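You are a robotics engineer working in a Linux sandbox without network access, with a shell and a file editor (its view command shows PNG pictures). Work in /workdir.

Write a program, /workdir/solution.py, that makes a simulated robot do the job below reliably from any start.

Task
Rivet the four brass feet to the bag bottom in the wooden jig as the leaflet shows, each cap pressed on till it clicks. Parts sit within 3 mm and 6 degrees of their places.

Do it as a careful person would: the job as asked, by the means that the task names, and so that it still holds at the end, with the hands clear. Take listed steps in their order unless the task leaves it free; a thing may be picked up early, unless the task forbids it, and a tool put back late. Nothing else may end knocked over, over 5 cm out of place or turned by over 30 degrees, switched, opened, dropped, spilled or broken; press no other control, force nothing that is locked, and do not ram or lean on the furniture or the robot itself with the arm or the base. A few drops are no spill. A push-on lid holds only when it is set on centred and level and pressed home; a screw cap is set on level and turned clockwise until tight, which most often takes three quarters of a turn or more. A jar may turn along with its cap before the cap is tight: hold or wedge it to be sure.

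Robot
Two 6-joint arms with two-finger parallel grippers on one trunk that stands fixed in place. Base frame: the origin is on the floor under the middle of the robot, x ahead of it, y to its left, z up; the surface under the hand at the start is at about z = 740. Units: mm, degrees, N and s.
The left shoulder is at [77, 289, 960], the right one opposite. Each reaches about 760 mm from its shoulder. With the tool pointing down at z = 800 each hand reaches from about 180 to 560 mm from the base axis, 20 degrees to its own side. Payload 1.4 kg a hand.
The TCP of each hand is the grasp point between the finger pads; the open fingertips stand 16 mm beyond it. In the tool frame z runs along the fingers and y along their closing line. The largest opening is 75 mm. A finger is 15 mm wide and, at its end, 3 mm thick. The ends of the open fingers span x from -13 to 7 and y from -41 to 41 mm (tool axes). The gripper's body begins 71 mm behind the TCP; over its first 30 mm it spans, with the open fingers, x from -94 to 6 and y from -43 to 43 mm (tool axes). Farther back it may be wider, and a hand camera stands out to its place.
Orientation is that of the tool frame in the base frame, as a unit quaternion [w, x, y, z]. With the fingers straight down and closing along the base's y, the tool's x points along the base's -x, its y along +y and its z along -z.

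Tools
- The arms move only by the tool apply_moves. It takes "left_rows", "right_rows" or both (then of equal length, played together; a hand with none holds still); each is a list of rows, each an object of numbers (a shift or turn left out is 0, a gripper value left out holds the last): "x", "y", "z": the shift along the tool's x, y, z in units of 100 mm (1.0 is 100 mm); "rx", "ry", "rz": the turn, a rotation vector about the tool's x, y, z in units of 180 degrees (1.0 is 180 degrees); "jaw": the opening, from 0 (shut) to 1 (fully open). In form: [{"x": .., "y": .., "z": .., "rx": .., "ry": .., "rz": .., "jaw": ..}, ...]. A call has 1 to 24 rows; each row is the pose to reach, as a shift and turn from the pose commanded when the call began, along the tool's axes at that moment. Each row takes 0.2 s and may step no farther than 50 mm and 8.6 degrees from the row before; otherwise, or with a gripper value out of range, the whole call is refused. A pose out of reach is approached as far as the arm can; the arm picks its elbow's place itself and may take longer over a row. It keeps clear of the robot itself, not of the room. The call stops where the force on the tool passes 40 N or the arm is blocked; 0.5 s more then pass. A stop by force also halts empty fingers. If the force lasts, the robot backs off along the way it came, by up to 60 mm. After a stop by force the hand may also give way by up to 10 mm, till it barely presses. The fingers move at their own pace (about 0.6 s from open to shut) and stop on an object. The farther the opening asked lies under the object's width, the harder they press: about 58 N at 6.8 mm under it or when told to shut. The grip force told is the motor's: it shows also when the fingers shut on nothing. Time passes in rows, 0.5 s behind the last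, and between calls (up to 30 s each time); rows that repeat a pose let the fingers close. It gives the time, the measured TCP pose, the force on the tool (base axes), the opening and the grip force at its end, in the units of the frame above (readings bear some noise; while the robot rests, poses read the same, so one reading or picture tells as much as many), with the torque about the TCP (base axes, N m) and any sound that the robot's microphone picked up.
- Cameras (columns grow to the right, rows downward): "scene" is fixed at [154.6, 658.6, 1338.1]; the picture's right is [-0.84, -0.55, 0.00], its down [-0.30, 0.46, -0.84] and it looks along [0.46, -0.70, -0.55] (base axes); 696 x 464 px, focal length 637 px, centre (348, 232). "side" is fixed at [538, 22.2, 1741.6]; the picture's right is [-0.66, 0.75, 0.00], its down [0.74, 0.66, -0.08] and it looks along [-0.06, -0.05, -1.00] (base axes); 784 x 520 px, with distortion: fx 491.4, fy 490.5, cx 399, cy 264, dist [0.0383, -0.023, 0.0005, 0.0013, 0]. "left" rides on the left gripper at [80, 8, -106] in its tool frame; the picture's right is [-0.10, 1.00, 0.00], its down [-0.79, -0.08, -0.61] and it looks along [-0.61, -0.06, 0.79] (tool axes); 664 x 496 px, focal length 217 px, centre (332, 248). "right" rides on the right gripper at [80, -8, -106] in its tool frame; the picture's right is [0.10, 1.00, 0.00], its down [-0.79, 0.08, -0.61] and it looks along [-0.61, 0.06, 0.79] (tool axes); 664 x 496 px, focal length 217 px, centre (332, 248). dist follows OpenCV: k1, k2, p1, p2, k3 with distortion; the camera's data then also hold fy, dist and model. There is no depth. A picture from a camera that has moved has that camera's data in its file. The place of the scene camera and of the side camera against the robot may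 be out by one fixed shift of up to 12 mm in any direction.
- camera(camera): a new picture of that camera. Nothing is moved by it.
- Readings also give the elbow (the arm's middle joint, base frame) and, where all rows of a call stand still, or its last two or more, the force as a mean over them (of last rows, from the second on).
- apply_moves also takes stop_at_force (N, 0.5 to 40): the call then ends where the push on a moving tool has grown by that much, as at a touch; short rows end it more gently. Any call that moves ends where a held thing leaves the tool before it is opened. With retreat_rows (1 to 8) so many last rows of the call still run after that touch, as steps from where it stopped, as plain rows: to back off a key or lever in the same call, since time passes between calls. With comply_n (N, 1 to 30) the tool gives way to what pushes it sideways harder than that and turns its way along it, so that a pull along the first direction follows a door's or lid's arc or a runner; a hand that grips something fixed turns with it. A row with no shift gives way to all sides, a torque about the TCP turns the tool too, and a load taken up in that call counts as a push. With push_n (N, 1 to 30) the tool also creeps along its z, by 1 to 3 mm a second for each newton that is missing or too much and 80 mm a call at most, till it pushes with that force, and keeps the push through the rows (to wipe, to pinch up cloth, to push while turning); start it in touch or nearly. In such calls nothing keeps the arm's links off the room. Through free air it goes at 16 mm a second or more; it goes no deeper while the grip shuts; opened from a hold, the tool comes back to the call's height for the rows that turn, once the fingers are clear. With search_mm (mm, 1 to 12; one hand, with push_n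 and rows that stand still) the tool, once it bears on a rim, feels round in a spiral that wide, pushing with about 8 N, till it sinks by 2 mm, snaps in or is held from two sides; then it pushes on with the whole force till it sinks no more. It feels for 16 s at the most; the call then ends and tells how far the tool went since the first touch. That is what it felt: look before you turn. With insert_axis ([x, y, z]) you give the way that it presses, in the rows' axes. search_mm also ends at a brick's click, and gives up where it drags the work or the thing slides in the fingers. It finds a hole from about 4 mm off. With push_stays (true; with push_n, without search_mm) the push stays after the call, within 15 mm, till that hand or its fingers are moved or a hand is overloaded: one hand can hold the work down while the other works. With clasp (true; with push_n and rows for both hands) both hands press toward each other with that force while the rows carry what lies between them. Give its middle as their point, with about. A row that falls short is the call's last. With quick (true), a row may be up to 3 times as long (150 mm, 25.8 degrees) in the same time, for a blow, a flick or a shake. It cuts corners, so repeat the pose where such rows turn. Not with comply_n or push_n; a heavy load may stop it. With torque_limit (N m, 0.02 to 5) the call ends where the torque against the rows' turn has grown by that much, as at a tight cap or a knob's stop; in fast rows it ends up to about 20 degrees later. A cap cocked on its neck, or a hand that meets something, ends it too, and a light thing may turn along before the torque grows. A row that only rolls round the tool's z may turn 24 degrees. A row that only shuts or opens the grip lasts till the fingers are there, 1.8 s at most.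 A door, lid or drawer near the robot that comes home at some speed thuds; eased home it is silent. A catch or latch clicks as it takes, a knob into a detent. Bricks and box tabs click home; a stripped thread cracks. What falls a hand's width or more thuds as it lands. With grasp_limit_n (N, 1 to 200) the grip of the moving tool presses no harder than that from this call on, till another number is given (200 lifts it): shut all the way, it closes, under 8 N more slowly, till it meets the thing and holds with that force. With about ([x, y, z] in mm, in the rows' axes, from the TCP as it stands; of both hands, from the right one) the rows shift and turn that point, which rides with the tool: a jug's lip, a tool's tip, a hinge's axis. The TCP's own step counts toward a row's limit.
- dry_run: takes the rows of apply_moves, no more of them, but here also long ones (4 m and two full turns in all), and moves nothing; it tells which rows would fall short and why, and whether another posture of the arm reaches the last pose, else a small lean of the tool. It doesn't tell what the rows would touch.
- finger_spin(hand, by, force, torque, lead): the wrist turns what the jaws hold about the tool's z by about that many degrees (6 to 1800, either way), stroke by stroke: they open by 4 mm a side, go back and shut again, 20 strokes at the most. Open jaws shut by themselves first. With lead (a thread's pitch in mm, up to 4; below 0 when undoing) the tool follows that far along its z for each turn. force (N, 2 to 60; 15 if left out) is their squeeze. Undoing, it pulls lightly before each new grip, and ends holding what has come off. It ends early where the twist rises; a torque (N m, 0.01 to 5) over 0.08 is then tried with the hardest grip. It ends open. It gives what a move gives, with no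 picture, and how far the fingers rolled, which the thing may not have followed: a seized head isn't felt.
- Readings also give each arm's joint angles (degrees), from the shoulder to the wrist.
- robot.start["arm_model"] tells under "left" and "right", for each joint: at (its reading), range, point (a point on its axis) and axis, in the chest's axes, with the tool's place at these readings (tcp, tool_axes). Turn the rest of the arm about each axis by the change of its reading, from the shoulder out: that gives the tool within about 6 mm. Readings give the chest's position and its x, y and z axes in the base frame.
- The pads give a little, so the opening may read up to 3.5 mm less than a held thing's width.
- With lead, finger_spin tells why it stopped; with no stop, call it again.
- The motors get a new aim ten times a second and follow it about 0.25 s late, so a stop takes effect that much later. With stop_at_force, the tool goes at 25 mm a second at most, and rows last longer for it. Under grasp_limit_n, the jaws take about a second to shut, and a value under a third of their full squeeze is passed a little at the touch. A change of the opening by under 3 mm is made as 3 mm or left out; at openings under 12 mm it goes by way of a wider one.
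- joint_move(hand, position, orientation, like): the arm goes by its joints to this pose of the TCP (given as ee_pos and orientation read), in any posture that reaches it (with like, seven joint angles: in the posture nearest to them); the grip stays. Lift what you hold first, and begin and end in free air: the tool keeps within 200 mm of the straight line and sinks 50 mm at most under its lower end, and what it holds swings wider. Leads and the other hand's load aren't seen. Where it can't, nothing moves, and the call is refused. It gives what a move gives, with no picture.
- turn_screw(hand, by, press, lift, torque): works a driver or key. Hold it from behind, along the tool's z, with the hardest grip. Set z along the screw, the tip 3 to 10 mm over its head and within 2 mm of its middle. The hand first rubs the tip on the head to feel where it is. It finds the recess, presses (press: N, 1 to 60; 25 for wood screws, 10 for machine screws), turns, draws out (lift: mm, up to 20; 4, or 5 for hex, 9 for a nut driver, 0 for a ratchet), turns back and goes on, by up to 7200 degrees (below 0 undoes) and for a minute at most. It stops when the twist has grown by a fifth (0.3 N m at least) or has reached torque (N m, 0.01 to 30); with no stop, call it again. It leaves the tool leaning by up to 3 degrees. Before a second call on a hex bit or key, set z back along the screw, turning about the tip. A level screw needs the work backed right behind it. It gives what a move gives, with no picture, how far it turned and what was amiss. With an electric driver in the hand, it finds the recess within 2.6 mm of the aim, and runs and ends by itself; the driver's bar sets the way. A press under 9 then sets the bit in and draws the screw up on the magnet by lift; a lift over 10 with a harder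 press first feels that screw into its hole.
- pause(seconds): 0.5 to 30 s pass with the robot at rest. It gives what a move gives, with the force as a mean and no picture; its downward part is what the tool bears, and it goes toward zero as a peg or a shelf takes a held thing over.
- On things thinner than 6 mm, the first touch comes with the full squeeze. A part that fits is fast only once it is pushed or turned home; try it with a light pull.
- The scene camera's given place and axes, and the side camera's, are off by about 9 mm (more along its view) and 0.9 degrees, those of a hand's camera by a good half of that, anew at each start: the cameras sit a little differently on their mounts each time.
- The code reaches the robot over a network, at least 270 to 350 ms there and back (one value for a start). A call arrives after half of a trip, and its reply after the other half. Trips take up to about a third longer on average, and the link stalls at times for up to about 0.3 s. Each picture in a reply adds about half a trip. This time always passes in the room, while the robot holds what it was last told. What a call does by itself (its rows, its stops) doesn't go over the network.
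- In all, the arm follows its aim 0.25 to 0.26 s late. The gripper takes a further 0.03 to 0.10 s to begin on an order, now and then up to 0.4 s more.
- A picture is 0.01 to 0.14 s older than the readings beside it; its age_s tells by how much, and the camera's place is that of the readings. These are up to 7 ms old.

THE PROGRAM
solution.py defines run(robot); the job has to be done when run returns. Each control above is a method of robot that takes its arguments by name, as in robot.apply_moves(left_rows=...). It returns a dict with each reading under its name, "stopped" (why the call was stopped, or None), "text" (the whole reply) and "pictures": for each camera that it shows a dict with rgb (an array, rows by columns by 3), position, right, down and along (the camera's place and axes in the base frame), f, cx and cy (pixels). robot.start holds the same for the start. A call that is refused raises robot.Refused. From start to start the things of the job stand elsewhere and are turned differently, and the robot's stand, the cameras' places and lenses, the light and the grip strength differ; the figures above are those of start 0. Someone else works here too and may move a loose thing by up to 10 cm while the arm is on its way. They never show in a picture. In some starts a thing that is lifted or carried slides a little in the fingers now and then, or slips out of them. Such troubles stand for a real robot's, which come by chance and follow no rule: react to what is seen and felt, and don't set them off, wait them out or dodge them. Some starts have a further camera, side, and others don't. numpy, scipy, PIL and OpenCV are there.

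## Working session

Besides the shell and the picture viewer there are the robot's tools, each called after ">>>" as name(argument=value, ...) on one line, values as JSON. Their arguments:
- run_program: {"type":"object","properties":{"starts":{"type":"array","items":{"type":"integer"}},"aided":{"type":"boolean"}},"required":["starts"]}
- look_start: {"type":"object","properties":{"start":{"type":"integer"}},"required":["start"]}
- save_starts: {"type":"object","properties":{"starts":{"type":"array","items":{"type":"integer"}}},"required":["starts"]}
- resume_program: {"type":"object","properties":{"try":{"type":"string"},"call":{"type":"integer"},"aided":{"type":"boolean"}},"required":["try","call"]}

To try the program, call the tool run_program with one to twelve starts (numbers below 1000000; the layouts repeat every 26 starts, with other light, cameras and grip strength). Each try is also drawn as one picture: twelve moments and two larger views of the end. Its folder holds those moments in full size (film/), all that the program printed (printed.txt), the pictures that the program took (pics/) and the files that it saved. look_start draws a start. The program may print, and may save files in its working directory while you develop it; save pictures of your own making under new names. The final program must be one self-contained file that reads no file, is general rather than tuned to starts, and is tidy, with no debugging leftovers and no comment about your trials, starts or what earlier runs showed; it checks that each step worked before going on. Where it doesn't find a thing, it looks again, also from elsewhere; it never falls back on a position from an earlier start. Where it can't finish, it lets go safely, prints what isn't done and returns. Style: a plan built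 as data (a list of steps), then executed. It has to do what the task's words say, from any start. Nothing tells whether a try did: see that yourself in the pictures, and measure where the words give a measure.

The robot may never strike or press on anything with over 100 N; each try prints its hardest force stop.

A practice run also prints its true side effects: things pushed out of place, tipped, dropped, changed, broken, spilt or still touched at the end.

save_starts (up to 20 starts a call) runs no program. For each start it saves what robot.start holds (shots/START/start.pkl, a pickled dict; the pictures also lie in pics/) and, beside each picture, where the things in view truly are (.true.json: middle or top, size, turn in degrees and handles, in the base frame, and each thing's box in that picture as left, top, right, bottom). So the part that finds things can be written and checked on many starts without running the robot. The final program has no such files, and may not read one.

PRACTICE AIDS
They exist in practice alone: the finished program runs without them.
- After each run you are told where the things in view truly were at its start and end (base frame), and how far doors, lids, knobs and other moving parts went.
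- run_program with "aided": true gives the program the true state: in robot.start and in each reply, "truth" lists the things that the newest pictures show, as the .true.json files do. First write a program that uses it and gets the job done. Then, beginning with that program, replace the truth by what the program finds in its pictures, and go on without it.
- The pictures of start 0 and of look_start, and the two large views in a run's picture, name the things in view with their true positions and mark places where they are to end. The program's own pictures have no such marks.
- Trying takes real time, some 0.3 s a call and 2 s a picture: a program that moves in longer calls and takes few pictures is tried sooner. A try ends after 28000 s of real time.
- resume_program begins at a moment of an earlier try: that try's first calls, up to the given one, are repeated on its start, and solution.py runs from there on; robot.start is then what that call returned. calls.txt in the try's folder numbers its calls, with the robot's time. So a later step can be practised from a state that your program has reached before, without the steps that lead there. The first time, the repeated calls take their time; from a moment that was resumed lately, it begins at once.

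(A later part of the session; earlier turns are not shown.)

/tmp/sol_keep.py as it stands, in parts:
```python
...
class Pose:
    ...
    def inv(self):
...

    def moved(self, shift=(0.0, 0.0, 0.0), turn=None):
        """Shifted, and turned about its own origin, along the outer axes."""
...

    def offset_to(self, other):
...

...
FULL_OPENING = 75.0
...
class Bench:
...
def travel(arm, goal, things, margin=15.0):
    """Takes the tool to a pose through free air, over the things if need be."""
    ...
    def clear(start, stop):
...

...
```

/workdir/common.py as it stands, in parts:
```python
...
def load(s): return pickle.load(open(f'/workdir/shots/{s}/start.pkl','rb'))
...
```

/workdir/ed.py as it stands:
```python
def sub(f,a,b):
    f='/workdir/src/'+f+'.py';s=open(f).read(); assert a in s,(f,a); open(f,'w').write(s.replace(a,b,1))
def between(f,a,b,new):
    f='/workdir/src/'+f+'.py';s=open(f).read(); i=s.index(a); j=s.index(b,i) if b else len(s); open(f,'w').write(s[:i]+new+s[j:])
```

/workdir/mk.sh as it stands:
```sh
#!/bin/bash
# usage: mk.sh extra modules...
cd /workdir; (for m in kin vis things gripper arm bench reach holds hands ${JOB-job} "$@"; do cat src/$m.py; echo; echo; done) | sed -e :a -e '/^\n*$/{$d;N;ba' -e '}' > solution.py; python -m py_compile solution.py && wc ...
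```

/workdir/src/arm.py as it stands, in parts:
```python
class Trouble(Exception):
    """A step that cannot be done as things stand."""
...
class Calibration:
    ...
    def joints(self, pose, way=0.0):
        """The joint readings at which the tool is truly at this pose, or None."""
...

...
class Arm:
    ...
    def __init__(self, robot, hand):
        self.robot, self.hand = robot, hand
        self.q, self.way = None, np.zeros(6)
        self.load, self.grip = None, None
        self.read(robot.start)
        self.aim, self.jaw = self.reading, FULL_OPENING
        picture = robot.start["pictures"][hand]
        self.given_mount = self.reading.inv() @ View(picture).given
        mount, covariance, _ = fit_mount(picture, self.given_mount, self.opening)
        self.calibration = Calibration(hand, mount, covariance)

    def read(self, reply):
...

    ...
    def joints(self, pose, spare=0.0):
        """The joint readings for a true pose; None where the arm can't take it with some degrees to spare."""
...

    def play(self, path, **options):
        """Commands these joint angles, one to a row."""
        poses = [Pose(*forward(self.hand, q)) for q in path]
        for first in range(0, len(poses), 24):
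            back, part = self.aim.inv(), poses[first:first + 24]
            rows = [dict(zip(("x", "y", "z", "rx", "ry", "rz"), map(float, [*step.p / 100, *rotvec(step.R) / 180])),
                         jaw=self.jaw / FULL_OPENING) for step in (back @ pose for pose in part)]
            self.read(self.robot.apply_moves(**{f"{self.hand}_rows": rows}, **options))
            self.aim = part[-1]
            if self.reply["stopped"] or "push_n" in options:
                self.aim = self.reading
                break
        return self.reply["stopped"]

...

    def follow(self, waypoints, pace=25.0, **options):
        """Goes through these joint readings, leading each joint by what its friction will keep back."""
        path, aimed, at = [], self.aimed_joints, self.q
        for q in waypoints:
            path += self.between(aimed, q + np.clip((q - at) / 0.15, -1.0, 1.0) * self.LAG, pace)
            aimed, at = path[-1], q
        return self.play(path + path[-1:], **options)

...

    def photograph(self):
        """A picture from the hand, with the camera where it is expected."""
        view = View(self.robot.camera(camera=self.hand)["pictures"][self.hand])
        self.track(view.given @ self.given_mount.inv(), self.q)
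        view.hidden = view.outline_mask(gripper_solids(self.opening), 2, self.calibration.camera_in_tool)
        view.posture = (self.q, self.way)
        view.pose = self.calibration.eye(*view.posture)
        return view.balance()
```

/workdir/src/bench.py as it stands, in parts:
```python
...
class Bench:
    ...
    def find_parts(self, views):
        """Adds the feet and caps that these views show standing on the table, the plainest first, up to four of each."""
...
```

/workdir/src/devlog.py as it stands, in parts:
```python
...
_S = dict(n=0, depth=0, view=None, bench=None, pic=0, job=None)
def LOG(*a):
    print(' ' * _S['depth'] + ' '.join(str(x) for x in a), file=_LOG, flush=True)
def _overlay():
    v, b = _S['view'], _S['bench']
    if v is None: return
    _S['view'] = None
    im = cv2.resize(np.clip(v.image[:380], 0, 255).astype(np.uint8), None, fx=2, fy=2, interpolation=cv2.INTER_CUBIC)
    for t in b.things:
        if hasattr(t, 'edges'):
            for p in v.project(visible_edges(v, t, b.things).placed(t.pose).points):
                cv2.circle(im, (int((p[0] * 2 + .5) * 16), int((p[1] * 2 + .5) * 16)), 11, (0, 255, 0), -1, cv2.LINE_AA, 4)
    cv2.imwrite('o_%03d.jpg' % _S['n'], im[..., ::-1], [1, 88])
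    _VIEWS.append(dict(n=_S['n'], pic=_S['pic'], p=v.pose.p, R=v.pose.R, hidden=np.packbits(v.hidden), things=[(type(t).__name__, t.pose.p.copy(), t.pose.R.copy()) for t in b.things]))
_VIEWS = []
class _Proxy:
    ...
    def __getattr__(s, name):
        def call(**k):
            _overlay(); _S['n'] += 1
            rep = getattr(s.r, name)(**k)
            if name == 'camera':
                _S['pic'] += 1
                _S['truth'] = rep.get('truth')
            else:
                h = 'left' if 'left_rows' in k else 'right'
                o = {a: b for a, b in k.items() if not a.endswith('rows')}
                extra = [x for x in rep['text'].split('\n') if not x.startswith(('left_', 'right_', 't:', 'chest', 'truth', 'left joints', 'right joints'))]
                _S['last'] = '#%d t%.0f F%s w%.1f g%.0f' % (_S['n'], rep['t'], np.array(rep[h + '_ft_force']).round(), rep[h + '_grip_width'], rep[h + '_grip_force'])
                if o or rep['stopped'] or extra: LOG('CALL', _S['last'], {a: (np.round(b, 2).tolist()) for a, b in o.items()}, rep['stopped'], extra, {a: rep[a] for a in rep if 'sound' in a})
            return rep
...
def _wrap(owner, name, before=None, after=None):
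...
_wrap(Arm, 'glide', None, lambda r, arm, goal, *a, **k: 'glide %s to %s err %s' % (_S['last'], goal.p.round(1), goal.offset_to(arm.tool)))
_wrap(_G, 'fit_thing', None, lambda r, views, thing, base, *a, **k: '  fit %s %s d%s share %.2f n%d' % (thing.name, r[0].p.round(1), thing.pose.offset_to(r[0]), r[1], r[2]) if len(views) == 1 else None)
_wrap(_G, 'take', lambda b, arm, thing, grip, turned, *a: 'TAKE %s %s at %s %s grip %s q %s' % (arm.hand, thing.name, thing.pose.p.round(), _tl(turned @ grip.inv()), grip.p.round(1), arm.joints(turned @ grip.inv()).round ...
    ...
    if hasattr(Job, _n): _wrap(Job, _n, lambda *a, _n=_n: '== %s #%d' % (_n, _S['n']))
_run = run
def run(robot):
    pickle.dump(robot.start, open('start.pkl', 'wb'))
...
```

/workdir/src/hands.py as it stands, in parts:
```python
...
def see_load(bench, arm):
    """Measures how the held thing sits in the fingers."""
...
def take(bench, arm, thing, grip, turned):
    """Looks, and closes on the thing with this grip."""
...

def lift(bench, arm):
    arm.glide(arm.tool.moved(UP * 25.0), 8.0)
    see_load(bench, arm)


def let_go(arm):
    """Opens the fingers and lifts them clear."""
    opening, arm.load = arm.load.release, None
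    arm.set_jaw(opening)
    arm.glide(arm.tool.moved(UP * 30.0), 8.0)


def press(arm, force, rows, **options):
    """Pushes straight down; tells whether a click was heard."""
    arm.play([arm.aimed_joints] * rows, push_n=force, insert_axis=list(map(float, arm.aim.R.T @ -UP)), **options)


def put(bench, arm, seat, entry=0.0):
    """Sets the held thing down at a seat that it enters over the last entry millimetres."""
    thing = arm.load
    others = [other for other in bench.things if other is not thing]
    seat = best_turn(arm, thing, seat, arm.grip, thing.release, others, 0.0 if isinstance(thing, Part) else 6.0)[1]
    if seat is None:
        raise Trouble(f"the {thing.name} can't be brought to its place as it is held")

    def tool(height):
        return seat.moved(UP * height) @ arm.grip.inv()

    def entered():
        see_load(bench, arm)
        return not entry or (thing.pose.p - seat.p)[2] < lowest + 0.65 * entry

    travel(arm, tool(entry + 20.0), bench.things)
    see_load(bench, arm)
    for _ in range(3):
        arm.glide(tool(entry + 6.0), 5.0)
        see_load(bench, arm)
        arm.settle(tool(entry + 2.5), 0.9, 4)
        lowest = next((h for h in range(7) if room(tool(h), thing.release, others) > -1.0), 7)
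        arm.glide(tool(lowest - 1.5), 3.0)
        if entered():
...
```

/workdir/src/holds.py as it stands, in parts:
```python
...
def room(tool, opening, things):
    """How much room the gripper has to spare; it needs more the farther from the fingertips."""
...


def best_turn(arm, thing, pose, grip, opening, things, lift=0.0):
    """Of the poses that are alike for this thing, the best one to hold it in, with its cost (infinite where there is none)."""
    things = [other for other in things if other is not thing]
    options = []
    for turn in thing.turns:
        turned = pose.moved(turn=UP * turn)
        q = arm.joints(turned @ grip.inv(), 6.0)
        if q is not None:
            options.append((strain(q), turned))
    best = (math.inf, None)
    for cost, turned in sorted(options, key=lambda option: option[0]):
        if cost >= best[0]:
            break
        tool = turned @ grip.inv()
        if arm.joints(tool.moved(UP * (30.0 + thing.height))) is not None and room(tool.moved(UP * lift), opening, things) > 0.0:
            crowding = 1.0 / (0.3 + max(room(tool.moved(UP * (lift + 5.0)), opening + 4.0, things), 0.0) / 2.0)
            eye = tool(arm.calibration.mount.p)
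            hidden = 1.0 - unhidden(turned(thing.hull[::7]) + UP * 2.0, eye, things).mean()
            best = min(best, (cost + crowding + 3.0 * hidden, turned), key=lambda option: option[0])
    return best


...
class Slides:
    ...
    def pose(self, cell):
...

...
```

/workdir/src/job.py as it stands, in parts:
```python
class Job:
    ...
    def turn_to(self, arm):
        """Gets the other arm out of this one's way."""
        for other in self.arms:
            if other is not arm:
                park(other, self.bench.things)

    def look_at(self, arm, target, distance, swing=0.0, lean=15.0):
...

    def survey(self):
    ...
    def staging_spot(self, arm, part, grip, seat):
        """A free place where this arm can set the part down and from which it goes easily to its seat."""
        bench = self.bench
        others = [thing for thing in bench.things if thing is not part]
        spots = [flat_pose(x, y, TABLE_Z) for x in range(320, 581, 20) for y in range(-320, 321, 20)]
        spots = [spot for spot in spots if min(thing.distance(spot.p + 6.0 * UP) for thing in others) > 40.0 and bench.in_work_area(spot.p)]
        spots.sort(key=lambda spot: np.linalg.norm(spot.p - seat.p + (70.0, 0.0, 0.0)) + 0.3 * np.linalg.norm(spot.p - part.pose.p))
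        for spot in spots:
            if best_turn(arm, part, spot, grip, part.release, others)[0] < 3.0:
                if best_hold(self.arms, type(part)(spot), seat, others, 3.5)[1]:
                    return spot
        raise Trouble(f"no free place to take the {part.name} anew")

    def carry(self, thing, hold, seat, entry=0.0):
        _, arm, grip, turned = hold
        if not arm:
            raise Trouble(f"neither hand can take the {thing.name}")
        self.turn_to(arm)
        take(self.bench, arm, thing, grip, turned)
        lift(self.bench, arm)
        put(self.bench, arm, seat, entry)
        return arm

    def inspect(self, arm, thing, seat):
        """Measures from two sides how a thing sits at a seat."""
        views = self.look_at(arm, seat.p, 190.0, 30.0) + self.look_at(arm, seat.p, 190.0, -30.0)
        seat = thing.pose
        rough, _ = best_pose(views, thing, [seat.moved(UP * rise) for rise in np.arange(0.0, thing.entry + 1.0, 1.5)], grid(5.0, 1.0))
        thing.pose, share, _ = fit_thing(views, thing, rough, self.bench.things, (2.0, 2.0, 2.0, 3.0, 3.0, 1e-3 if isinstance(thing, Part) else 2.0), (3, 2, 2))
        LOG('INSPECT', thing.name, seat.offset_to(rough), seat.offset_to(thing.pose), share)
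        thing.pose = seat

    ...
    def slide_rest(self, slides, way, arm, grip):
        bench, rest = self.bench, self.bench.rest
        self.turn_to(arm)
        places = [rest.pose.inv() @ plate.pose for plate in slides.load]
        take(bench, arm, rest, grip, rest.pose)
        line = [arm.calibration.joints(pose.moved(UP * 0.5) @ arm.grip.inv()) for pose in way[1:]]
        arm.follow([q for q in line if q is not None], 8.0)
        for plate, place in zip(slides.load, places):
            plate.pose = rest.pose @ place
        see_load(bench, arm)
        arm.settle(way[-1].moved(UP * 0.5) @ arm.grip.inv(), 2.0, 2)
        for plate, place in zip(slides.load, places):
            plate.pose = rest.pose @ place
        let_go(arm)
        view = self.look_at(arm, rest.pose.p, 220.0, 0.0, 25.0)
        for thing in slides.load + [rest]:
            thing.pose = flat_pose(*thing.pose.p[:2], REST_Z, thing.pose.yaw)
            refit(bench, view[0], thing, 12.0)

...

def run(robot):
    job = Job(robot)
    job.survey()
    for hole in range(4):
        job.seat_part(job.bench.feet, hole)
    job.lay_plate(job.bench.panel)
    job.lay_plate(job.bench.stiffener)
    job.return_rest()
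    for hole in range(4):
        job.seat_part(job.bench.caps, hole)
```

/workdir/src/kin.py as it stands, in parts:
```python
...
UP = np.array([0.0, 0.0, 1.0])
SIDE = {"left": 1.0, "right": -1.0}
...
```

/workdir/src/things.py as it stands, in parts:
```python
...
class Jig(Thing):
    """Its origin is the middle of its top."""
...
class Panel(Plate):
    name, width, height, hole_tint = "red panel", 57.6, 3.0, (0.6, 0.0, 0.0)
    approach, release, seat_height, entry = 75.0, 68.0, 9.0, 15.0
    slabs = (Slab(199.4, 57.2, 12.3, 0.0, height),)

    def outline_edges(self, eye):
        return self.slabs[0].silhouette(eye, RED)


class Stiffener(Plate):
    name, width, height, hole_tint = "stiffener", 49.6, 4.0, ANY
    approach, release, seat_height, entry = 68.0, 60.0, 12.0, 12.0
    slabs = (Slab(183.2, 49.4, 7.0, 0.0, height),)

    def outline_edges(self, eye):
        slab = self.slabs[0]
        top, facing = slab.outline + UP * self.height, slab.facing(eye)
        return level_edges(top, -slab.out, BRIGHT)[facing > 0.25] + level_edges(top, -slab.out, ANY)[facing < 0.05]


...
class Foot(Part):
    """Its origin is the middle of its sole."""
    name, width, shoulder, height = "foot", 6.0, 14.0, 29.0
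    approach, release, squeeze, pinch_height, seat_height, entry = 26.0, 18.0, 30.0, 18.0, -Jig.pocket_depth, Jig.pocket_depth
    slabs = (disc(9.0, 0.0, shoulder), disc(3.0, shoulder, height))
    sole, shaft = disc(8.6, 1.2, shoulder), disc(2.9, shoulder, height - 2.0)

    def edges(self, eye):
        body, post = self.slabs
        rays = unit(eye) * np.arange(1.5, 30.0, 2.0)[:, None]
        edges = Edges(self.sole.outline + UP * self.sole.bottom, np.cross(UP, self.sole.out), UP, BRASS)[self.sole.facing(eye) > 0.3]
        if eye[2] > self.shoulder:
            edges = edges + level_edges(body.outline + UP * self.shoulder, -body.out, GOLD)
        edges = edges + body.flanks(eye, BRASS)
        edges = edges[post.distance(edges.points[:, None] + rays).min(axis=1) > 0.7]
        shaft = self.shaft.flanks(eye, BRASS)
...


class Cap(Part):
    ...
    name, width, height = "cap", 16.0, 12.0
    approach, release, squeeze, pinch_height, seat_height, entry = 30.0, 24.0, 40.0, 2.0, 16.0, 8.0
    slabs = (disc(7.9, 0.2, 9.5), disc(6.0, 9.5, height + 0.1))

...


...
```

View /workdir/v/m.png

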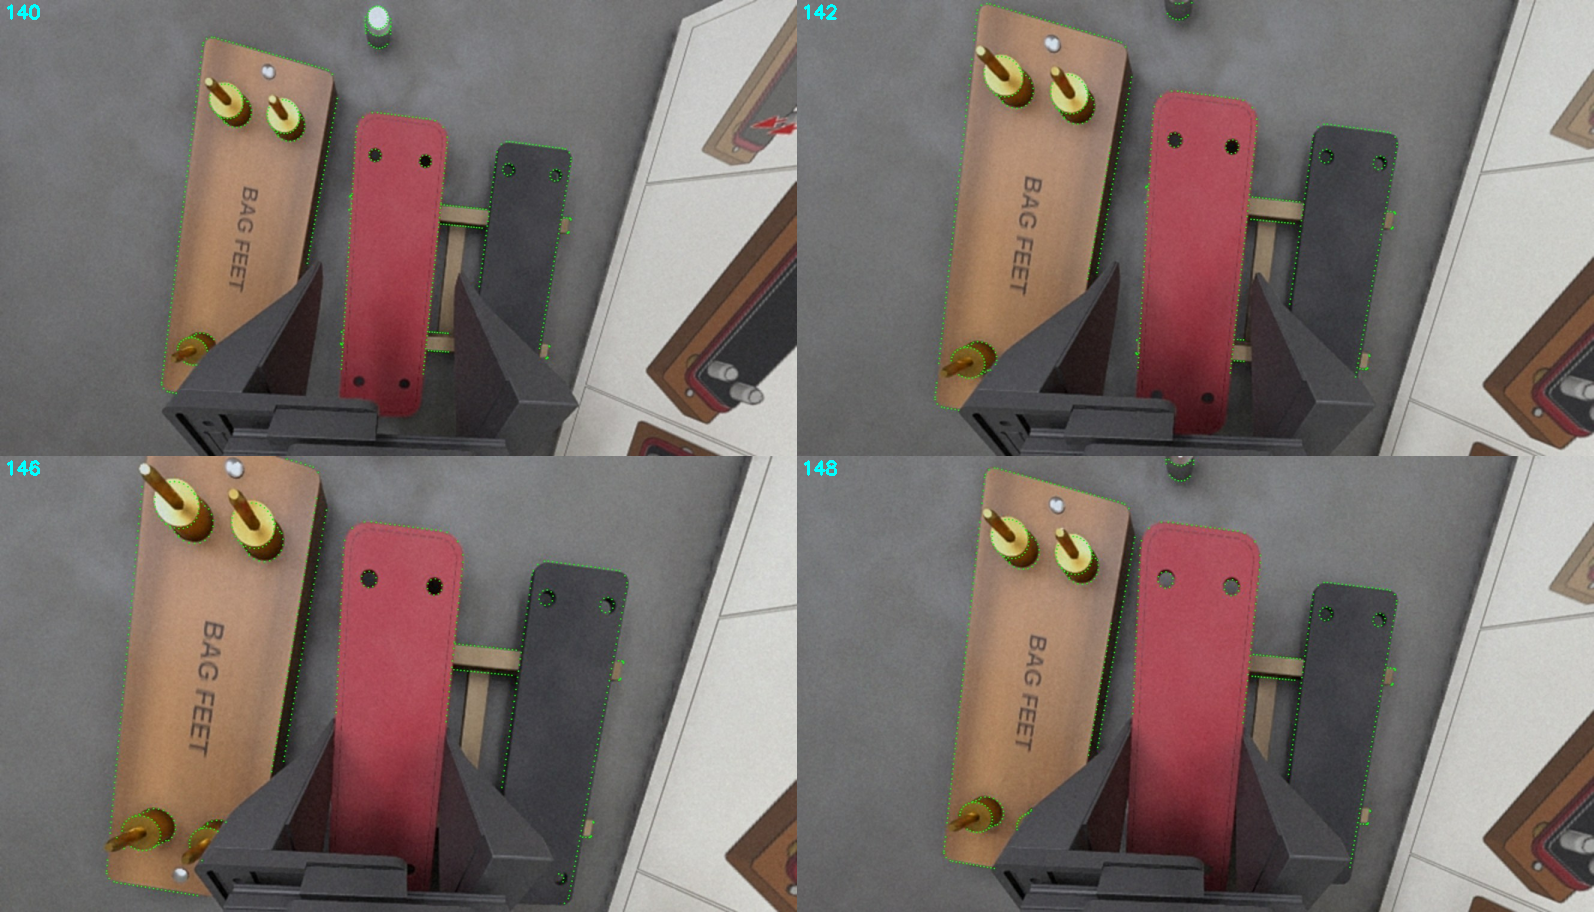

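```bash
cd /workdir && cat > /tmp/e.py <<'E'
import sys; sys.path.insert(0,'/workdir')
from ed import *
sub('arm','''        self.q, self.way = None, np.zeros(6)
''','''        self.q, self.way = None, np.zeros(6)
        self.lag, self.droop = self.LAG, np.zeros(6)
''')
sub('arm','''            if self.reply["stopped"] or "push_n" in options:
''','''            if self.reply["stopped"]:
''')
between('arm','    def follow(','    def photograph','''    def follow(self, waypoints, pace=25.0, touching=False):
        """Goes through these joint readings, leading each joint by its lag and droop, which it learns in free air."""
        path, aimed, at = [], self.aimed_joints, self.q
        for q in waypoints:
            way = np.clip((q - at) / 0.15, -1.0, 1.0)
            path += self.between(aimed, q + way * self.lag - self.droop, pace)
            aimed, at = path[-1], q
        stopped = self.play(path + path[-1:])
        if not (stopped or touching):
            miss = np.clip(self.q - at, -0.5, 0.5)
            self.droop = np.clip(self.droop + 0.3 * miss, -1.5, 1.5)
            self.lag = np.clip(self.lag - 0.12 * way * miss, 0.3 * self.LAG, 2.0 * self.LAG)
        return stopped

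    def glide(self, goal, pace=15.0, touching=False):
        """Takes the TCP to a pose in a straight line."""
        here = self.tool
        offset = here.offset_to(goal)
        count = math.ceil(max(np.linalg.norm(offset[:3]) / pace, np.linalg.norm(offset[3:]) / 5.0, 1e-6))
        way = self.calibration.joints(goal)
        way = self.way if way is None else np.clip(self.way + (way - self.q) / 0.25, -1.0, 1.0)
        line = [self.calibration.joints(here.moved(*np.split(offset * k / count, 2)), way) for k in range(1, count + 1)]
        if any(q is None for q in line):
            raise Trouble(f"the {self.hand} arm does not reach")
        return self.follow(line, 1.5 * pace, touching)

    def settle(self, goal, tolerance, tries=5, touching=False):
        """Nudges the TCP till it is within a tolerance of the pose; height counts for less."""
        for _ in range(tries):
            if np.linalg.norm((self.tool.p - goal.p) * (1.0, 1.0, 0.5)) < tolerance:
                return
            self.glide(goal, 5.0, touching)

    def nudge(self, *rises, **options):
        """Commands these rises above the present aim, one to a row."""
        back = self.aim.R.T
        rows = [dict(zip("xyz", map(float, back @ UP * rise / 100)), jaw=self.jaw / FULL_OPENING) for rise in rises]
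        self.read(self.robot.apply_moves(**{f"{self.hand}_rows": rows}, **options))
        self.aim = self.reading if self.reply["stopped"] else self.aim.moved(UP * rises[-1])

    def set_jaw(self, opening, **options):
        self.jaw = float(np.clip(opening, 0.0, FULL_OPENING))
        self.nudge(0.0, 0.0, 0.0, **options)

    def feel_for_hole(self, width):
        """Presses lightly and feels round till the load sinks.  This leaves the aim unknown, so lift_off has to follow."""
        self.nudge(0.0, 0.0, push_n=8.0, search_mm=width, insert_axis=list(map(float, self.aim.R.T @ -UP)))

    def lift_off(self, height):
        """Rises into free air, however deep the aim lay, and gives the arm a known aim there."""
        start = self.reading.p[2]
        for _ in range(6):
            if self.reading.p[2] < start + height - 4.0:
                rise = start + height - self.reading.p[2]
                self.nudge(rise / 3, 2 * rise / 3, rise, rise)
        self.aim = self.reading
        self.read(self.robot.joint_move(hand=self.hand, position=self.reply[f"{self.hand}_ee_pos"], like=self.reply[f"{self.hand}_joint angles"],
                                        orientation=self.reply[f"{self.hand}_orientation"]))

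''')
sub('things','26.0, 18.0, 30.0, 18.0, -Jig.pocket_depth, Jig.pocket_depth','26.0, 18.0, 30.0, 18.0, -5.8, 5.8')
sub('things','75.0, 68.0, 9.0, 15.0','75.0, 68.0, 8.3, 15.0')
sub('things','68.0, 60.0, 12.0, 12.0','68.0, 60.0, 11.2, 12.0')
sub('things','40.0, 2.0, 16.0, 8.0','40.0, 2.5, 15.2, 8.0')
sub('holds','''def best_turn(arm, thing, pose, grip, opening, things, lift=0.0):''','''def best_turn(arm, thing, pose, grip, opening, things, lift=0.0, spare=6.0):''')
sub('holds','q = arm.joints(turned @ grip.inv(), 6.0)\n        if q is not None:\n            options','q = arm.joints(turned @ grip.inv(), spare)\n        if q is not None:\n            options')
between('hands','def lift(',None,'''def lift(bench, arm):
    arm.glide(arm.tool.moved(UP * 25.0), 8.0)
    see_load(bench, arm)


def let_go(arm):
    """Opens the fingers and lifts them clear."""
    opening, arm.load = arm.load.release, None
    arm.set_jaw(opening)
    arm.glide(arm.tool.moved(UP * 30.0), 8.0)


def press_home(arm):
    """Presses down harder and harder till a click is heard, then eases off; tells whether it was."""
    start, depth, clicked = arm.tool.p[2], 0.0, False
    while not clicked and depth < 70.0 and arm.force[2] < 30.0:
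        arm.nudge(-5.0, -10.0, -14.0, -14.0)
        clicked, depth = any(word in arm.reply["text"] for word in ("snap", "click")), depth + 14.0
        if arm.reply["stopped"]:
            return clicked
    ease = depth - (start - arm.tool.p[2])
    arm.nudge(ease / 3, 2 * ease / 3, ease)
    return clicked


def put(bench, arm, seat, entry=0.0):
    """Sets the held thing down at a seat that it enters over the last entry millimetres, and keeps hold of it."""
    thing = arm.load
    others = [other for other in bench.things if other is not thing]
    seat = best_turn(arm, thing, seat, arm.grip, thing.release, others, 3.0 if isinstance(thing, Part) else 7.0, 1.0)[1]
    if seat is None:
        raise Trouble(f"the {thing.name} can't be brought to its place as it is held")

    def tool(height):
        return seat.moved(UP * height) @ arm.grip.inv()

    def entered():
        see_load(bench, arm)
        return not entry or (thing.pose.p - seat.p)[2] < lowest + 0.65 * entry

    travel(arm, tool(entry + 20.0), bench.things)
    see_load(bench, arm)
    for attempt in range(4):
        arm.glide(tool(entry + 6.0), 5.0)
        see_load(bench, arm)
        arm.settle(tool(entry + 2.5), 0.9, 4)
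        lowest = next((h for h in range(7) if room(tool(h), thing.release, others) > -1.0), 7)
        arm.glide(tool(lowest - 1.5), 3.0, True)
        if entered():
            return seat
        if attempt:
            arm.feel_for_hole(4.0)
            if entered():
                return seat
            arm.lift_off(12.0)
    raise Trouble(f"the {thing.name} does not go into its place")
''')
sub('hands','''    arm.set_jaw(opening)
    arm.glide(arm.tool.moved(UP * 30.0), 8.0)
''','''    arm.set_jaw(opening)
    arm.lift_off(30.0)
''')
between('job','    def carry(','    def inspect','''    def carry(self, thing, hold, seat, entry=0.0):
        _, arm, grip, turned = hold
        if not arm:
            raise Trouble(f"neither hand can take the {thing.name}")
        self.turn_to(arm)
        take(self.bench, arm, thing, grip, turned)
        lift(self.bench, arm)
        seat = put(self.bench, arm, seat, entry)
        if isinstance(thing, Cap) and entry:
            LOG('CLICK', press_home(arm))
        let_go(arm)
        thing.pose = seat
        return arm

''')
sub('job','arm.follow([q for q in line if q is not None], 8.0)','arm.follow([q for q in line if q is not None], 8.0, True)')
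sub('job','2.0, 2)\n','2.0, 2, True)\n')
between('job','def run(',None,'''def run(robot):
    job = Job(robot)
    job.survey()
    b = job.bench
    steps = [(job.seat_part, 'feet', k) for k in range(4)] + [(job.lay_plate, b.panel), (job.lay_plate, b.stiffener), (job.return_rest,)] + [(job.seat_part, 'caps', k) for k in range(4)]
    for action, *args in steps:
        for attempt in range(3):
            try:
                action(*args)
                break
            except Trouble as e:
                print(action.__name__, e)
                arm = job.active
                if arm.load and arm.opening > arm.load.width - 4: raise
                arm.load = None
                arm.lift_off(30.0)
                arm.set_jaw(60.0)
                views = job.look_at(arm, arm.tool.p * (1, 1, 0) + 745 * UP, 220.0, 0.0, 15.0)
                LOG('TRUTH', _S['truth'] and [(t.get('name'), t.get('middle')) for t in _S['truth']])
                for a in job.arms:
                    job.turn_to(a)
                    side = SIDE[a.hand]
                    for stop in ((b.jig.pose.p, 300, 0, 15), ((620, 260 * side, 745), 300, 0, 25), ((340, 260 * side, 745), 300, 0, 0), ((330, 0, 745), 260, 0, 0)):
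                        views += job.look_at(a, *stop)
                b.feet[:] = [p for p in b.feet if p in job.seated]
                b.caps[:] = [p for p in b.caps if p in job.seated]
                b.find_parts(views)
                if len(b.feet) + len(b.caps) < 8: raise
        else: return
''')
sub('job','''        bench = self.bench
        loose = [part for part in parts if''','''        bench = self.bench
        parts = getattr(bench, parts)
        loose = [part for part in parts if''')
sub('job','''        for other in self.arms:
            if other is not arm:''','''        self.active = arm
        for other in self.arms:
            if other is not arm:''')
sub('devlog',"h = 'left' if 'left_rows' in k else 'right'","h = 'left' if 'left_rows' in k else k.get('hand', 'right')")
sub('devlog',"o = {a: b for a, b in k.items() if not a.endswith('rows')}","o = {a: b for a, b in k.items() if not a.endswith('rows') and a not in ('hand', 'like', 'orientation')}")
sub('devlog',"if o or rep['stopped'] or extra: LOG('CALL', _S['last'], {a: (np.round(b, 2).tolist()) for a, b in o.items()}, rep['stopped'], extra, {a: rep[a] for a in rep if 'sound' in a})",
 "if o or rep['stopped'] or extra: LOG('CALL', _S['last'], {a: (np.round(b, 2).tolist()) for a, b in o.items()}, extra, rep[h + '_ee_pos'])")
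sub('devlog',"_wrap(_G, 'fit_thing'","_wrap(Arm, 'nudge', None, lambda r, arm, *a, **k: 'nudge %s %.0f -> %s' % (_S['last'], a[-1], arm.tool.p))\n_wrap(Arm, 'lift_off', None, lambda r, arm, *a, **k: 'liftoff lag %s droop %s' % (arm.lag, arm.droop))\n_wrap(_G, 'fit_thing'")
sub('devlog',"_run = run","_run = run\n")
E
python /tmp/e.py && ./mk.sh devlog; python - <<'E'
import json;d=json.load(open('/workdir/shots/0/pics/000_scene.true.json'));print(str(d)[:500])
E
```

```text
1709 solution.py
{'time_s': 0.0, 'things': [{'name': 'red bottom panel', 'centre': [615.0, 68.0, 755.0], 'size': [200.0, 58.0, 3.0], 'yaw': -97.0, 'tilt': 0, 'foot_top_z': [754.0, 757.0], 'box': [255, 266, 369, 343]}, {'name': 'bottom stiffener', 'centre': [701.0, 57.0, 756.0], 'size': [184.0, 50.0, 4.0], 'yaw': -97.0, 'tilt': 0, 'foot_top_z': [754.0, 758.0], 'box': [219, 248, 323, 314]}, {'name': 'brass bag foot', 'centre': [396.0, 170.0, 754.0], 'size': [18.0, 18.0, 29.0], 'yaw': -100.0, 'tilt': 0, 'foot_top_z
```

```bash
cd /workdir && cat > /tmp/e.py <<'E'
import sys; sys.path.insert(0,'/workdir')
from ed import *
sub('job',"LOG('TRUTH', _S['truth'] and [(t.get('name'), t.get('middle')) for t in _S['truth']])","TRUTH()")
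sub('devlog',"def _overlay():","""def TRUTH():
    t = _S.get('truth')
    t = t.get('things', t) if isinstance(t, dict) else t or []
    LOG('TRUTH', [(x['name'][-9:], x['centre'], x.get('yaw'), x.get('tilt')) for x in t if any(w in x['name'] for w in ('foot', 'cap', 'bottom', 'rest'))])
def _overlay():""")
sub('devlog',"_VIEWS.append(dict(n=_S['n'],","_VIEWS.append(dict(truth=_S.get('truth'), n=_S['n'],")
E
python /tmp/e.py && ./mk.sh devlog
```

```text
1713 solution.py
```

>>> run_program(starts=[10,2,3], aided=true)

```text
start 10: the program ran to its end; ended at 198 s after 112 calls; force stops 0; side effects: none; picture: runs/019_start10/film.png
truly, at the start (base frame, mm): red bottom panel middle [557.0, -22.0, 755.0], turned -82.0 degrees; bottom stiffener middle [643.0, -10.0, 756.0], turned -82.0 degrees; brass bag foot middle [551.0, 157.0, 754.0], turned 104.0 degrees; brass bag foot middle [529.0, 221.0, 754.0], turned 104.0 degrees; brass bag foot middle [326.0, -24.0, 754.0], turned -116.0 degrees; brass bag foot middle [574.0, 199.0, 754.0], turned -27.0 degrees; rivet cap middle [516.0, 129.0, 746.0], turned -102.0 degrees; rivet cap middle [636.0, -207.0, 746.0], turned 41.0 degrees; rivet cap middle [561.0, -202.0, 746.0], turned 91.0 degrees; rivet cap middle [502.0, -315.0, 746.0], turned 142.0 degrees; black cord lock plunger middle [460.0, 337.0, 763.0], turned -90.0 degrees; panel rest middle [601.0, -16.0, 747.0], turned -82.0 degrees; teal cord lock plunger middle [520.0, 337.0, 763.0], turned -90.0 degrees; cord lock spring middle [460.0, 393.0, 755.0], turned -90.0 degrees; spring block middle [520.0, 365.0, 746.0], turned -90.0 degrees; cord lock spring middle [520.0, 393.0, 755.0], turned -90.0 degrees
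truly, at the end (base frame, mm): red bottom panel middle [557.0, -22.0, 755.0], turned -82.0 degrees; bottom stiffener middle [643.0, -10.0, 756.0], turned -82.0 degrees; brass bag foot middle [551.0, 157.0, 754.0], turned 104.0 degrees; brass bag foot middle [476.0, 55.0, 764.0], turned 91.0 degrees; brass bag foot middle [476.0, -95.0, 764.0], turned -131.0 degrees; brass bag foot middle [445.0, -95.0, 764.0], turned -55.0 degrees; rivet cap middle [516.0, 129.0, 746.0], turned -102.0 degrees; rivet cap middle [636.0, -207.0, 746.0], turned 41.0 degrees; rivet cap middle [561.0, -202.0, 746.0], turned 91.0 degrees; rivet cap middle [502.0, -315.0, 746.0], turned 142.0 degrees; panel rest middle [601.0, -16.0, 747.0], turned -82.0 degrees; leaflet middle [813.0, -18.0, 873.0], turned -89.0 degrees; black cord lock plunger middle [460.0, 337.0, 763.0], turned -90.0 degrees; teal cord lock plunger middle [520.0, 337.0, 763.0], turned -90.0 degrees
ile "solution.py", line 1678, in g
    try: r = f(*a, **k)
             ~^^^^^^^^^
  File "solution.py", line 1547, in seat_part
    seat = bench.jig.pose @ Pose(HOLES[hole] + UP * loose[0].seat_height)
                                                    ~~~~~^^^
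IndexError: list index out of range

calls 112 cpu 15

start 2: the program ran to its end; ended at 405 s after 214 calls; force stops 0; side effects: feet stiffener is still touched; picture: runs/019_start2/film.png
truly, at the start (base frame, mm): red bottom panel middle [609.0, 17.0, 755.0], turned -92.0 degrees; bottom stiffener middle [696.0, 14.0, 756.0], turned -92.0 degrees; brass bag foot middle [402.0, -76.0, 754.0], turned 122.0 degrees; brass bag foot middle [369.0, 122.0, 754.0], turned 137.0 degrees; brass bag foot middle [447.0, 9.0, 754.0], turned 71.0 degrees; brass bag foot middle [577.0, 270.0, 754.0], turned 140.0 degrees; rivet cap middle [462.0, 105.0, 746.0], turned -53.0 degrees; rivet cap middle [512.0, -211.0, 746.0], turned 174.0 degrees; rivet cap middle [422.0, 96.0, 746.0], turned -48.0 degrees; rivet cap middle [609.0, -171.0, 746.0], turned 117.0 degrees; black cord lock plunger middle [510.0, 337.0, 763.0], turned -90.0 degrees; cord lock spring middle [510.0, 393.0, 755.0], turned -90.0 degrees; teal cord lock plunger middle [570.0, 337.0, 763.0], turned -90.0 degrees; spring block middle [570.0, 365.0, 746.0], turned -90.0 degrees; cord lock spring middle [570.0, 393.0, 755.0], turned -90.0 degrees; panel rest middle [654.0, 15.0, 747.0], turned -92.0 degrees
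truly, at the end (base frame, mm): red bottom panel middle [510.0, -19.0, 765.0], turned -90.0 degrees; bottom stiffener middle [584.0, 187.0, 782.0], turned -74.0 degrees; brass bag foot middle [526.0, -95.0, 764.0], turned 123.0 degrees; brass bag foot middle [526.0, 55.0, 764.0], turned 137.0 degrees; brass bag foot middle [494.0, -95.0, 764.0], turned 71.0 degrees; brass bag foot middle [494.0, 55.0, 764.0], turned 106.0 degrees; rivet cap middle [462.0, 105.0, 746.0], turned -53.0 degrees; rivet cap middle [512.0, -211.0, 746.0], turned 174.0 degrees; rivet cap middle [422.0, 96.0, 746.0], turned -48.0 degrees; rivet cap middle [609.0, -171.0, 746.0], turned 117.0 degrees; panel rest middle [544.0, 176.0, 747.0], turned -74.0 degrees; teal cord lock plunger middle [570.0, 337.0, 763.0], turned -90.0 degrees; red cord lock plunger middle [630.0, 337.0, 763.0], turned -90.0 degrees; black cord lock plunger middle [510.0, 337.0, 763.0], turned -90.0 degrees; spring block middle [570.0, 365.0, 746.0], turned -90.0 degrees; cord lock spring middle [570.0, 393.0, 755.0], turned -90.0 degrees
g the stiffener can't be brought to its place as it is held
seat, entry)
  File "solution.py", line 1678, in g
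    try: r = f(*a, **k)
             ~^^^^^^^^^
  File "solution.py", line 1440, in put
    raise Trouble(f"the {thing.name} can't be brought to its place as it is held")
<run_path>.Trouble: the stiffener can't be brought to its place as it is held

calls 214 cpu 42

start 3: the program ran to its end; ended at 502 s after 243 calls; force stops 0; side effects: none; picture: runs/019_start3/film.png
truly, at the start (base frame, mm): red bottom panel middle [560.0, -20.0, 755.0], turned -90.0 degrees; bottom stiffener middle [647.0, -20.0, 756.0], turned -90.0 degrees; brass bag foot middle [501.0, 132.0, 754.0], turned -104.0 degrees; brass bag foot middle [569.0, 175.0, 754.0], turned 4.0 degrees; brass bag foot middle [414.0, 193.0, 754.0], turned -120.0 degrees; brass bag foot middle [576.0, 114.0, 754.0], turned 144.0 degrees; rivet cap middle [415.0, -226.0, 746.0], turned -37.0 degrees; rivet cap middle [511.0, -275.0, 746.0], turned -3.0 degrees; rivet cap middle [626.0, -171.0, 746.0], turned 155.0 degrees; rivet cap middle [583.0, -275.0, 746.0], turned 168.0 degrees; cord lock spring middle [460.0, 393.0, 755.0], turned -90.0 degrees; black cord lock plunger middle [460.0, 337.0, 763.0], turned -90.0 degrees; cord lock spring middle [520.0, 393.0, 755.0], turned -90.0 degrees; teal cord lock plunger middle [520.0, 337.0, 763.0], turned -90.0 degrees; spring block middle [520.0, 365.0, 746.0], turned -90.0 degrees; cord lock spring middle [580.0, 393.0, 755.0], turned -90.0 degrees
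truly, at the end (base frame, mm): red bottom panel middle [560.0, -20.0, 755.0], turned -90.0 degrees; bottom stiffener middle [647.0, -20.0, 756.0], turned -90.0 degrees; brass bag foot middle [475.0, 55.0, 764.0], turned -119.0 degrees; brass bag foot middle [445.0, -94.0, 764.0], turned -35.0 degrees; brass bag foot middle [476.0, -95.0, 764.0], turned -149.0 degrees; brass bag foot middle [445.0, 55.0, 764.0], turned 130.0 degrees; rivet cap middle [415.0, -226.0, 746.0], turned -37.0 degrees; rivet cap middle [511.0, -275.0, 746.0], turned -3.0 degrees; rivet cap middle [626.0, -171.0, 746.0], turned 155.0 degrees; rivet cap middle [583.0, -275.0, 746.0], turned 168.0 degrees; cord lock spring middle [460.0, 393.0, 755.0], turned -90.0 degrees; black cord lock plunger middle [460.0, 337.0, 763.0], turned -90.0 degrees; cord lock spring middle [520.0, 393.0, 755.0], turned -90.0 degrees; teal cord lock plunger middle [520.0, 337.0, 763.0], turned -90.0 degrees; spring block middle [520.0, 365.0, 746.0], turned -90.0 degrees; panel rest middle [605.0, -20.0, 747.0], turned -90.0 degrees
g the rest is not where it was
g the rest is not where it was
g the rest is not where it was
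calls 243 cpu 58
```

```bash
cd /workdir; awk '/== lay_plate/{f=1} f' runs/019_start2/log.txt | grep -v "cam \[" | cut -c1-200 | head -90; echo ====; awk '/== lay_plate/{f=1} f' runs/019_start3/log.txt | grep -v "cam \[" | cut -c1-200 | head -16
```

```text
== lay_plate #139
 TAKE right red panel at [613.   8. 754.] lean-35 roll3 yaw-89 grip [66.7 -0.1 62.6] q [ 11.  77.  42.  47.  57. 103.]
  look #142 anchored
    fit red panel [613.2   7.6 754. ] d[ 0.1  -0.16  0.   -0.   -0.   -0.03] share 0.90 n192
  glide #143 t271 F[-1. -0.  0.] w74.8 g0 to [610.2 -82.9 780.9] err [ 0.67 -1.22  1.29 -0.2  -0.07 -0.08]
  look #144 
    fit red panel [613.2   7.5 754. ] d[-0.   -0.06  0.   -0.   -0.   -0.04] share 0.89 n174
  glide #145 t273 F[-0. -1.  1.] w74.8 g0 to [610.1 -83.  766.9] err [ 0.56 -0.52  0.2   0.02 -0.14 -0.06]
  CALL #146 t276 F[-0. -0. -0.] w57.6 g14 {'grasp_limit_n': 15.0} [] [601.5, -68.5, 766.9]
  nudge #146 t276 F[-0. -0. -0.] w57.6 g14 0 -> [609.86 -82.99 764.37]
  look #147 anchored
    fit red panel [613.2   8.3 755.4] d[ 0.95  1.56  1.54 -0.3  -1.11 -1.04] share 0.92 n131
    load at [613.2   8.3 755.4] tilt 1.0 grip [70.38  0.87 60.19]
 glide #148 t279 F[ 3. -0. -1.] w57.6 g14 to [609.2 -83.8 789.3] err [-2.44 -0.62 -4.86 -0.12  0.75 -0.08]
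 look #149 anchored
   fit red panel [610.4   7.8 775.4] d[ 0.05  0.22 -0.14 -0.16  0.06 -0.02] share 0.92 n131
   load at [610.4   7.8 775.4] tilt 0.6 grip [70.47  0.91 60.43]
 PUT red panel at [514.4 -38.2 779.7]
  look #151 anchored
    fit red panel [512.3 -38.9 795.9] d[ 0.02 -0.12 -0.1   0.13  0.04  0.03] share 0.95 n132
    load at [512.3 -38.9 795.9] tilt 0.7 grip [70.32  0.92 60.44]
  glide #152 t285 F[ 1.  0. -2.] w57.6 g14 to [ 515.5 -130.6  794.3] err [-0.43  0.57 -1.34 -0.25 -0.09  0.19]
  look #153 anchored
    fit red panel [513.4 -39.6 783.5] d[ 0.01 -0.11  0.18  0.07 -0.07  0.01] share 0.97 n132
    load at [513.4 -39.6 783.5] tilt 0.2 grip [70.33  0.93 60.24]
  glide #154 t286 F[-1.  1. -1.] w57.6 g14 to [ 515.5 -130.4  790.7] err [-0.59 -0.31 -0.66 -0.2   0.03  0.14]
  glide #155 t288 F[-1. -0.  1.] w57.6 g14 to [ 515.5 -130.4  786.7] err [ 1.04 -0.    3.2   0.25 -0.34  0.04]
  look #156 anchored
    fit red panel [515.  -38.7 781.4] d[-0.01 -0.06 -0.14 -0.    0.08  0.01] share 0.93 n132
    load at [515.  -38.7 781.4] tilt 0.3 grip [70.2   0.91 60.32]
 nudge #157 t290 F[-0. -0.  0.] w68.4 g0 0 -> [ 516.08 -130.14  787.31]
 nudge #158 t292 F[ 0. -0. -1.] w68.4 g0 30 -> [ 514.67 -130.35  812.02]
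 nudge #159 t294 F[ 1.  0. -0.] w68.4 g0 5 -> [ 514.72 -130.31  816.93]
 CALL #160 t295 F[-0. -0.  0.] w68.4 g0 {'position': [505.4, -117.5, 816.9]} [] [505.5, -117.6, 816.5]
 liftoff lag [0.08 0.35 0.07 0.05 0.2  0.11] droop [ 0.07  0.05  0.1   0.12  0.34 -0.01]
 look #162 anchored
   fit red panel [514.9 -38.1 779.6] d[ 0.48  0.14 -0.   -0.   -0.    0.09] share 0.98 n200
 TAKE right red panel at [515. -38. 780.] lean-10 roll0 yaw-90 grip [ 0.7  0.  15.5] q [ 24.  56.  67.  51.  81. 113.]
  look #164 anchored
    fit red panel [515.4 -38.  779.6] d[ 0.46  0.08 -0.    0.   -0.   -0.15] share 0.90 n200
  glide #165 t309 F[0. 0. 1.] w74.4 g0 to [515.4 -41.4 808.8] err [ 1.07  0.95  2.75  0.11 -0.26 -0.07]
  look #166 
    fit red panel [515.  -37.7 779.7] d[-0.38  0.3   0.    0.   -0.    0.  ] share 0.85 n182
  glide #167 t311 F[-1. -0.  0.] w74.4 g0 to [515.  -41.1 794.8] err [-0.42  0.31 -1.03  0.01  0.12  0.04]
  CALL #168 t314 F[ 0. -0.  1.] w57.6 g14 {'grasp_limit_n': 15.0} [] [506.8, -25.1, 793.9]
  nudge #168 t314 F[ 0. -0.  1.] w57.6 g14 0 -> [514.58 -40.69 792.06]
  look #169 anchored
    fit red panel [513.9 -38.2 780.9] d[-0.28  0.54  0.46  0.52  0.09 -0.03] share 0.92 n132
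    load at [513.9 -38.2 780.9] tilt 0.5 grip [ 1.4  -0.28 12.36]
 glide #170 t316 F[ 0. -0.  0.] w57.6 g14 to [514.2 -41.7 817.9] err [-0.97 -0.45 -2.36 -0.12  0.24  0.08]
 look #171 anchored
   fit red panel [512.5 -39.4 803.6] d[-0.05 -0.05  0.03  0.02  0.04  0.01] share 0.90 n132
   load at [512.5 -39.4 803.6] tilt 0.5 grip [ 1.36 -0.33 12.33]
 PUT red panel at [514.4 -29.2 764.3]
  look #173 anchored
    fit red panel [514.2 -31.  798.9] d[ 0.01  0.11  0.02 -0.17  0.19 -0.03] share 0.85 n131
    load at [514.2 -31.  798.9] tilt 0.4 grip [ 1.47 -0.32 12.32]
  glide #174 t320 F[-1. -0. -1.] w57.6 g14 to [514.7 -32.7 797.2] err [ 0.1  -0.96  0.4  -0.24  0.22 -0.18]
  look #175 anchored
    fit red panel [513.9 -30.9 785.7] d[ 0.02 -0.06 -0.    0.05  0.05  0.01] share 0.89 n131
    load at [513.9 -30.9 785.7] tilt 0.3 grip [ 1.42 -0.3  12.32]
  glide #176 t322 F[0. 1. 0.] w57.6 g13 to [514.6 -32.7 793.7] err [-1.37 -0.79 -5.74  0.04  0.17  0.06]
  glide #177 t324 F[-1.  0. -0.] w57.6 g13 to [514.6 -32.7 793.7] err [-0.15 -0.9  -1.29 -0.04 -0.06  0.06]
  glide #178 t325 F[ 2.  0. -1.] w57.6 g13 to [514.6 -32.7 793.7] err [ 0.39  0.44  1.78 -0.12  0.01  0.22]
  glide #179 t326 F[0. 0. 0.] w57.6 g12 to [514.6 -32.7 793.7] err [ 0.02 -0.48 -0.08  0.04  0.2  -0.24]
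  glide #180 t329 F[0. 1. 0.] w57.6 g13 to [514.6 -32.7 774.7] err [ 0.94  0.32  3.03  0.04 -0.14 -0.13]
  look #181 anchored
    fit red panel [514.7 -29.2 766.4] d[ 0.03 -0.01 -0.16  0.22  0.    0.04] share 0.84 n119
    load at [514.7 -29.2 766.4] tilt 0.4 grip [ 1.38 -0.27 12.48]
 nudge #182 t331 F[-1. -0. -0.] w67.6 g0 0 -> [515.27 -31.79 776.32]
 nudge #183 t332 F[-0. -0.  0.] w67.6 g0 30 -> [513.96 -32.59 799.79]
 nudge #184 t334 F[-1.  0. -1.] w67.6 g0 6 -> [513.72 -32.61 805.77]
 CALL #185 t335 F[ 0. -0.  1.] w67.6 g0 {'position': [505.4, -15.9, 807.4]} [] [505.5, -16.7, 806.8]
 liftoff lag [0.1  0.32 0.1  0.11 0.18 0.12] droop [-0.06  0.2   0.09  0.16  0.07 -0.08]
 look #187 anchored
 look #189 anchored
 INSPECT red panel [0. 0. 0. 0. 0. 0.] [ 0.44  1.14  0.19 -0.28 -0.28 -0.25] 0.963855421686747
== lay_plate #189
 == slide_rest #189
  TAKE left rest at [658.   7. 754.] lean30 roll-0 yaw-2 grip [-55.5 -45.   40.1] q [ 26.  66.  55.  31. 101.  21.]
   look #192 
     fit rest [659.2   7.4 754. ] d[ 1.17  0.82 -0.    0.   -0.    0.14] share 0.78 n224
   glide #193 t366 F[-1.  0.  1.] w27.6 g0 to [592.2  54.  775. ] err [-1.42 -0.04  0.68 -0.1   0.2  -0.18]
   look #194 
     fit rest [659.6   8.  754. ] d[ 0.4   0.57  0.   -0.    0.    0.1 ] share 0.68 n228
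   glide #195 t369 F[0. 1. 1.] w27.6 g0 to [592.5  54.5 761. ] err [-0.33  0.11  0.8  -0.11 -0.03  0.17]
   CALL #196 t371 F[ 3. -2.  0.] w9.0 g36 {'grasp_limit_n': 40.0} [] [590.0, 62.7, 760.0]
   nudge #196 t371 F[ 3. -2.  0.] w9.0 g36 0 -> [592.54  54.81 760.66]
   look #197 
     fit rest [660.4   8.4 754.4] d[ 0.71 -0.2   0.8  -0.59  0.1  -0.22] share 0.74 n136
====
== lay_plate #164
 == slide_rest #164
  TAKE right rest at [596.  -4. 754.] lean45 roll0 yaw1 grip [-1.8 45.  15.5] q [ 27.  58.  78.   3. 109.  25.]
   look #167 
     fit rest [601.  -14.9 754. ] d[  4.77 -10.42   0.     0.    -0.    -3.6 ] share 0.35 n68
   !! take Lost('the rest is not where it was')
  !! slide_rest Lost('the rest is not where it was')
 !! lay_plate Lost('the rest is not where it was')
nudge #168 t330 F[ 0.  1. -0.] w27.9 g0 30 -> [584.48 -48.7  817.96]
nudge #169 t332 F[ 1. -1. -1.] w27.9 g0 7 -> [584.24 -49.09 824.52]
CALL #170 t333 F[-0. -1.  1.] w27.9 g0 {'position': [594.0, -63.8, 821.3]} [] [593.7, -63.6, 820.8]
liftoff lag [0.04 0.33 0.26 0.13 0.17 0.1 ] droop [ 0.02 -0.01  0.01 -0.18 -0.12  0.02]
nudge #171 t334 F[ 1. -1. -0.] w60.1 g0 0 -> [583.92 -48.86 824.22]
look #173 anchored
TRUTH [('tom panel', [560.0, -20.0, 755.0], -90.0, 0), ('stiffener', [647.0, -20.0, 756.0], -90.0, 0), (' bag foot', [475.0, 55.0, 764.0], -119.0, 0), (' bag foot', [445.0, -94.0, 764.0], -35.0, 0), (
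look #176 anchored
```

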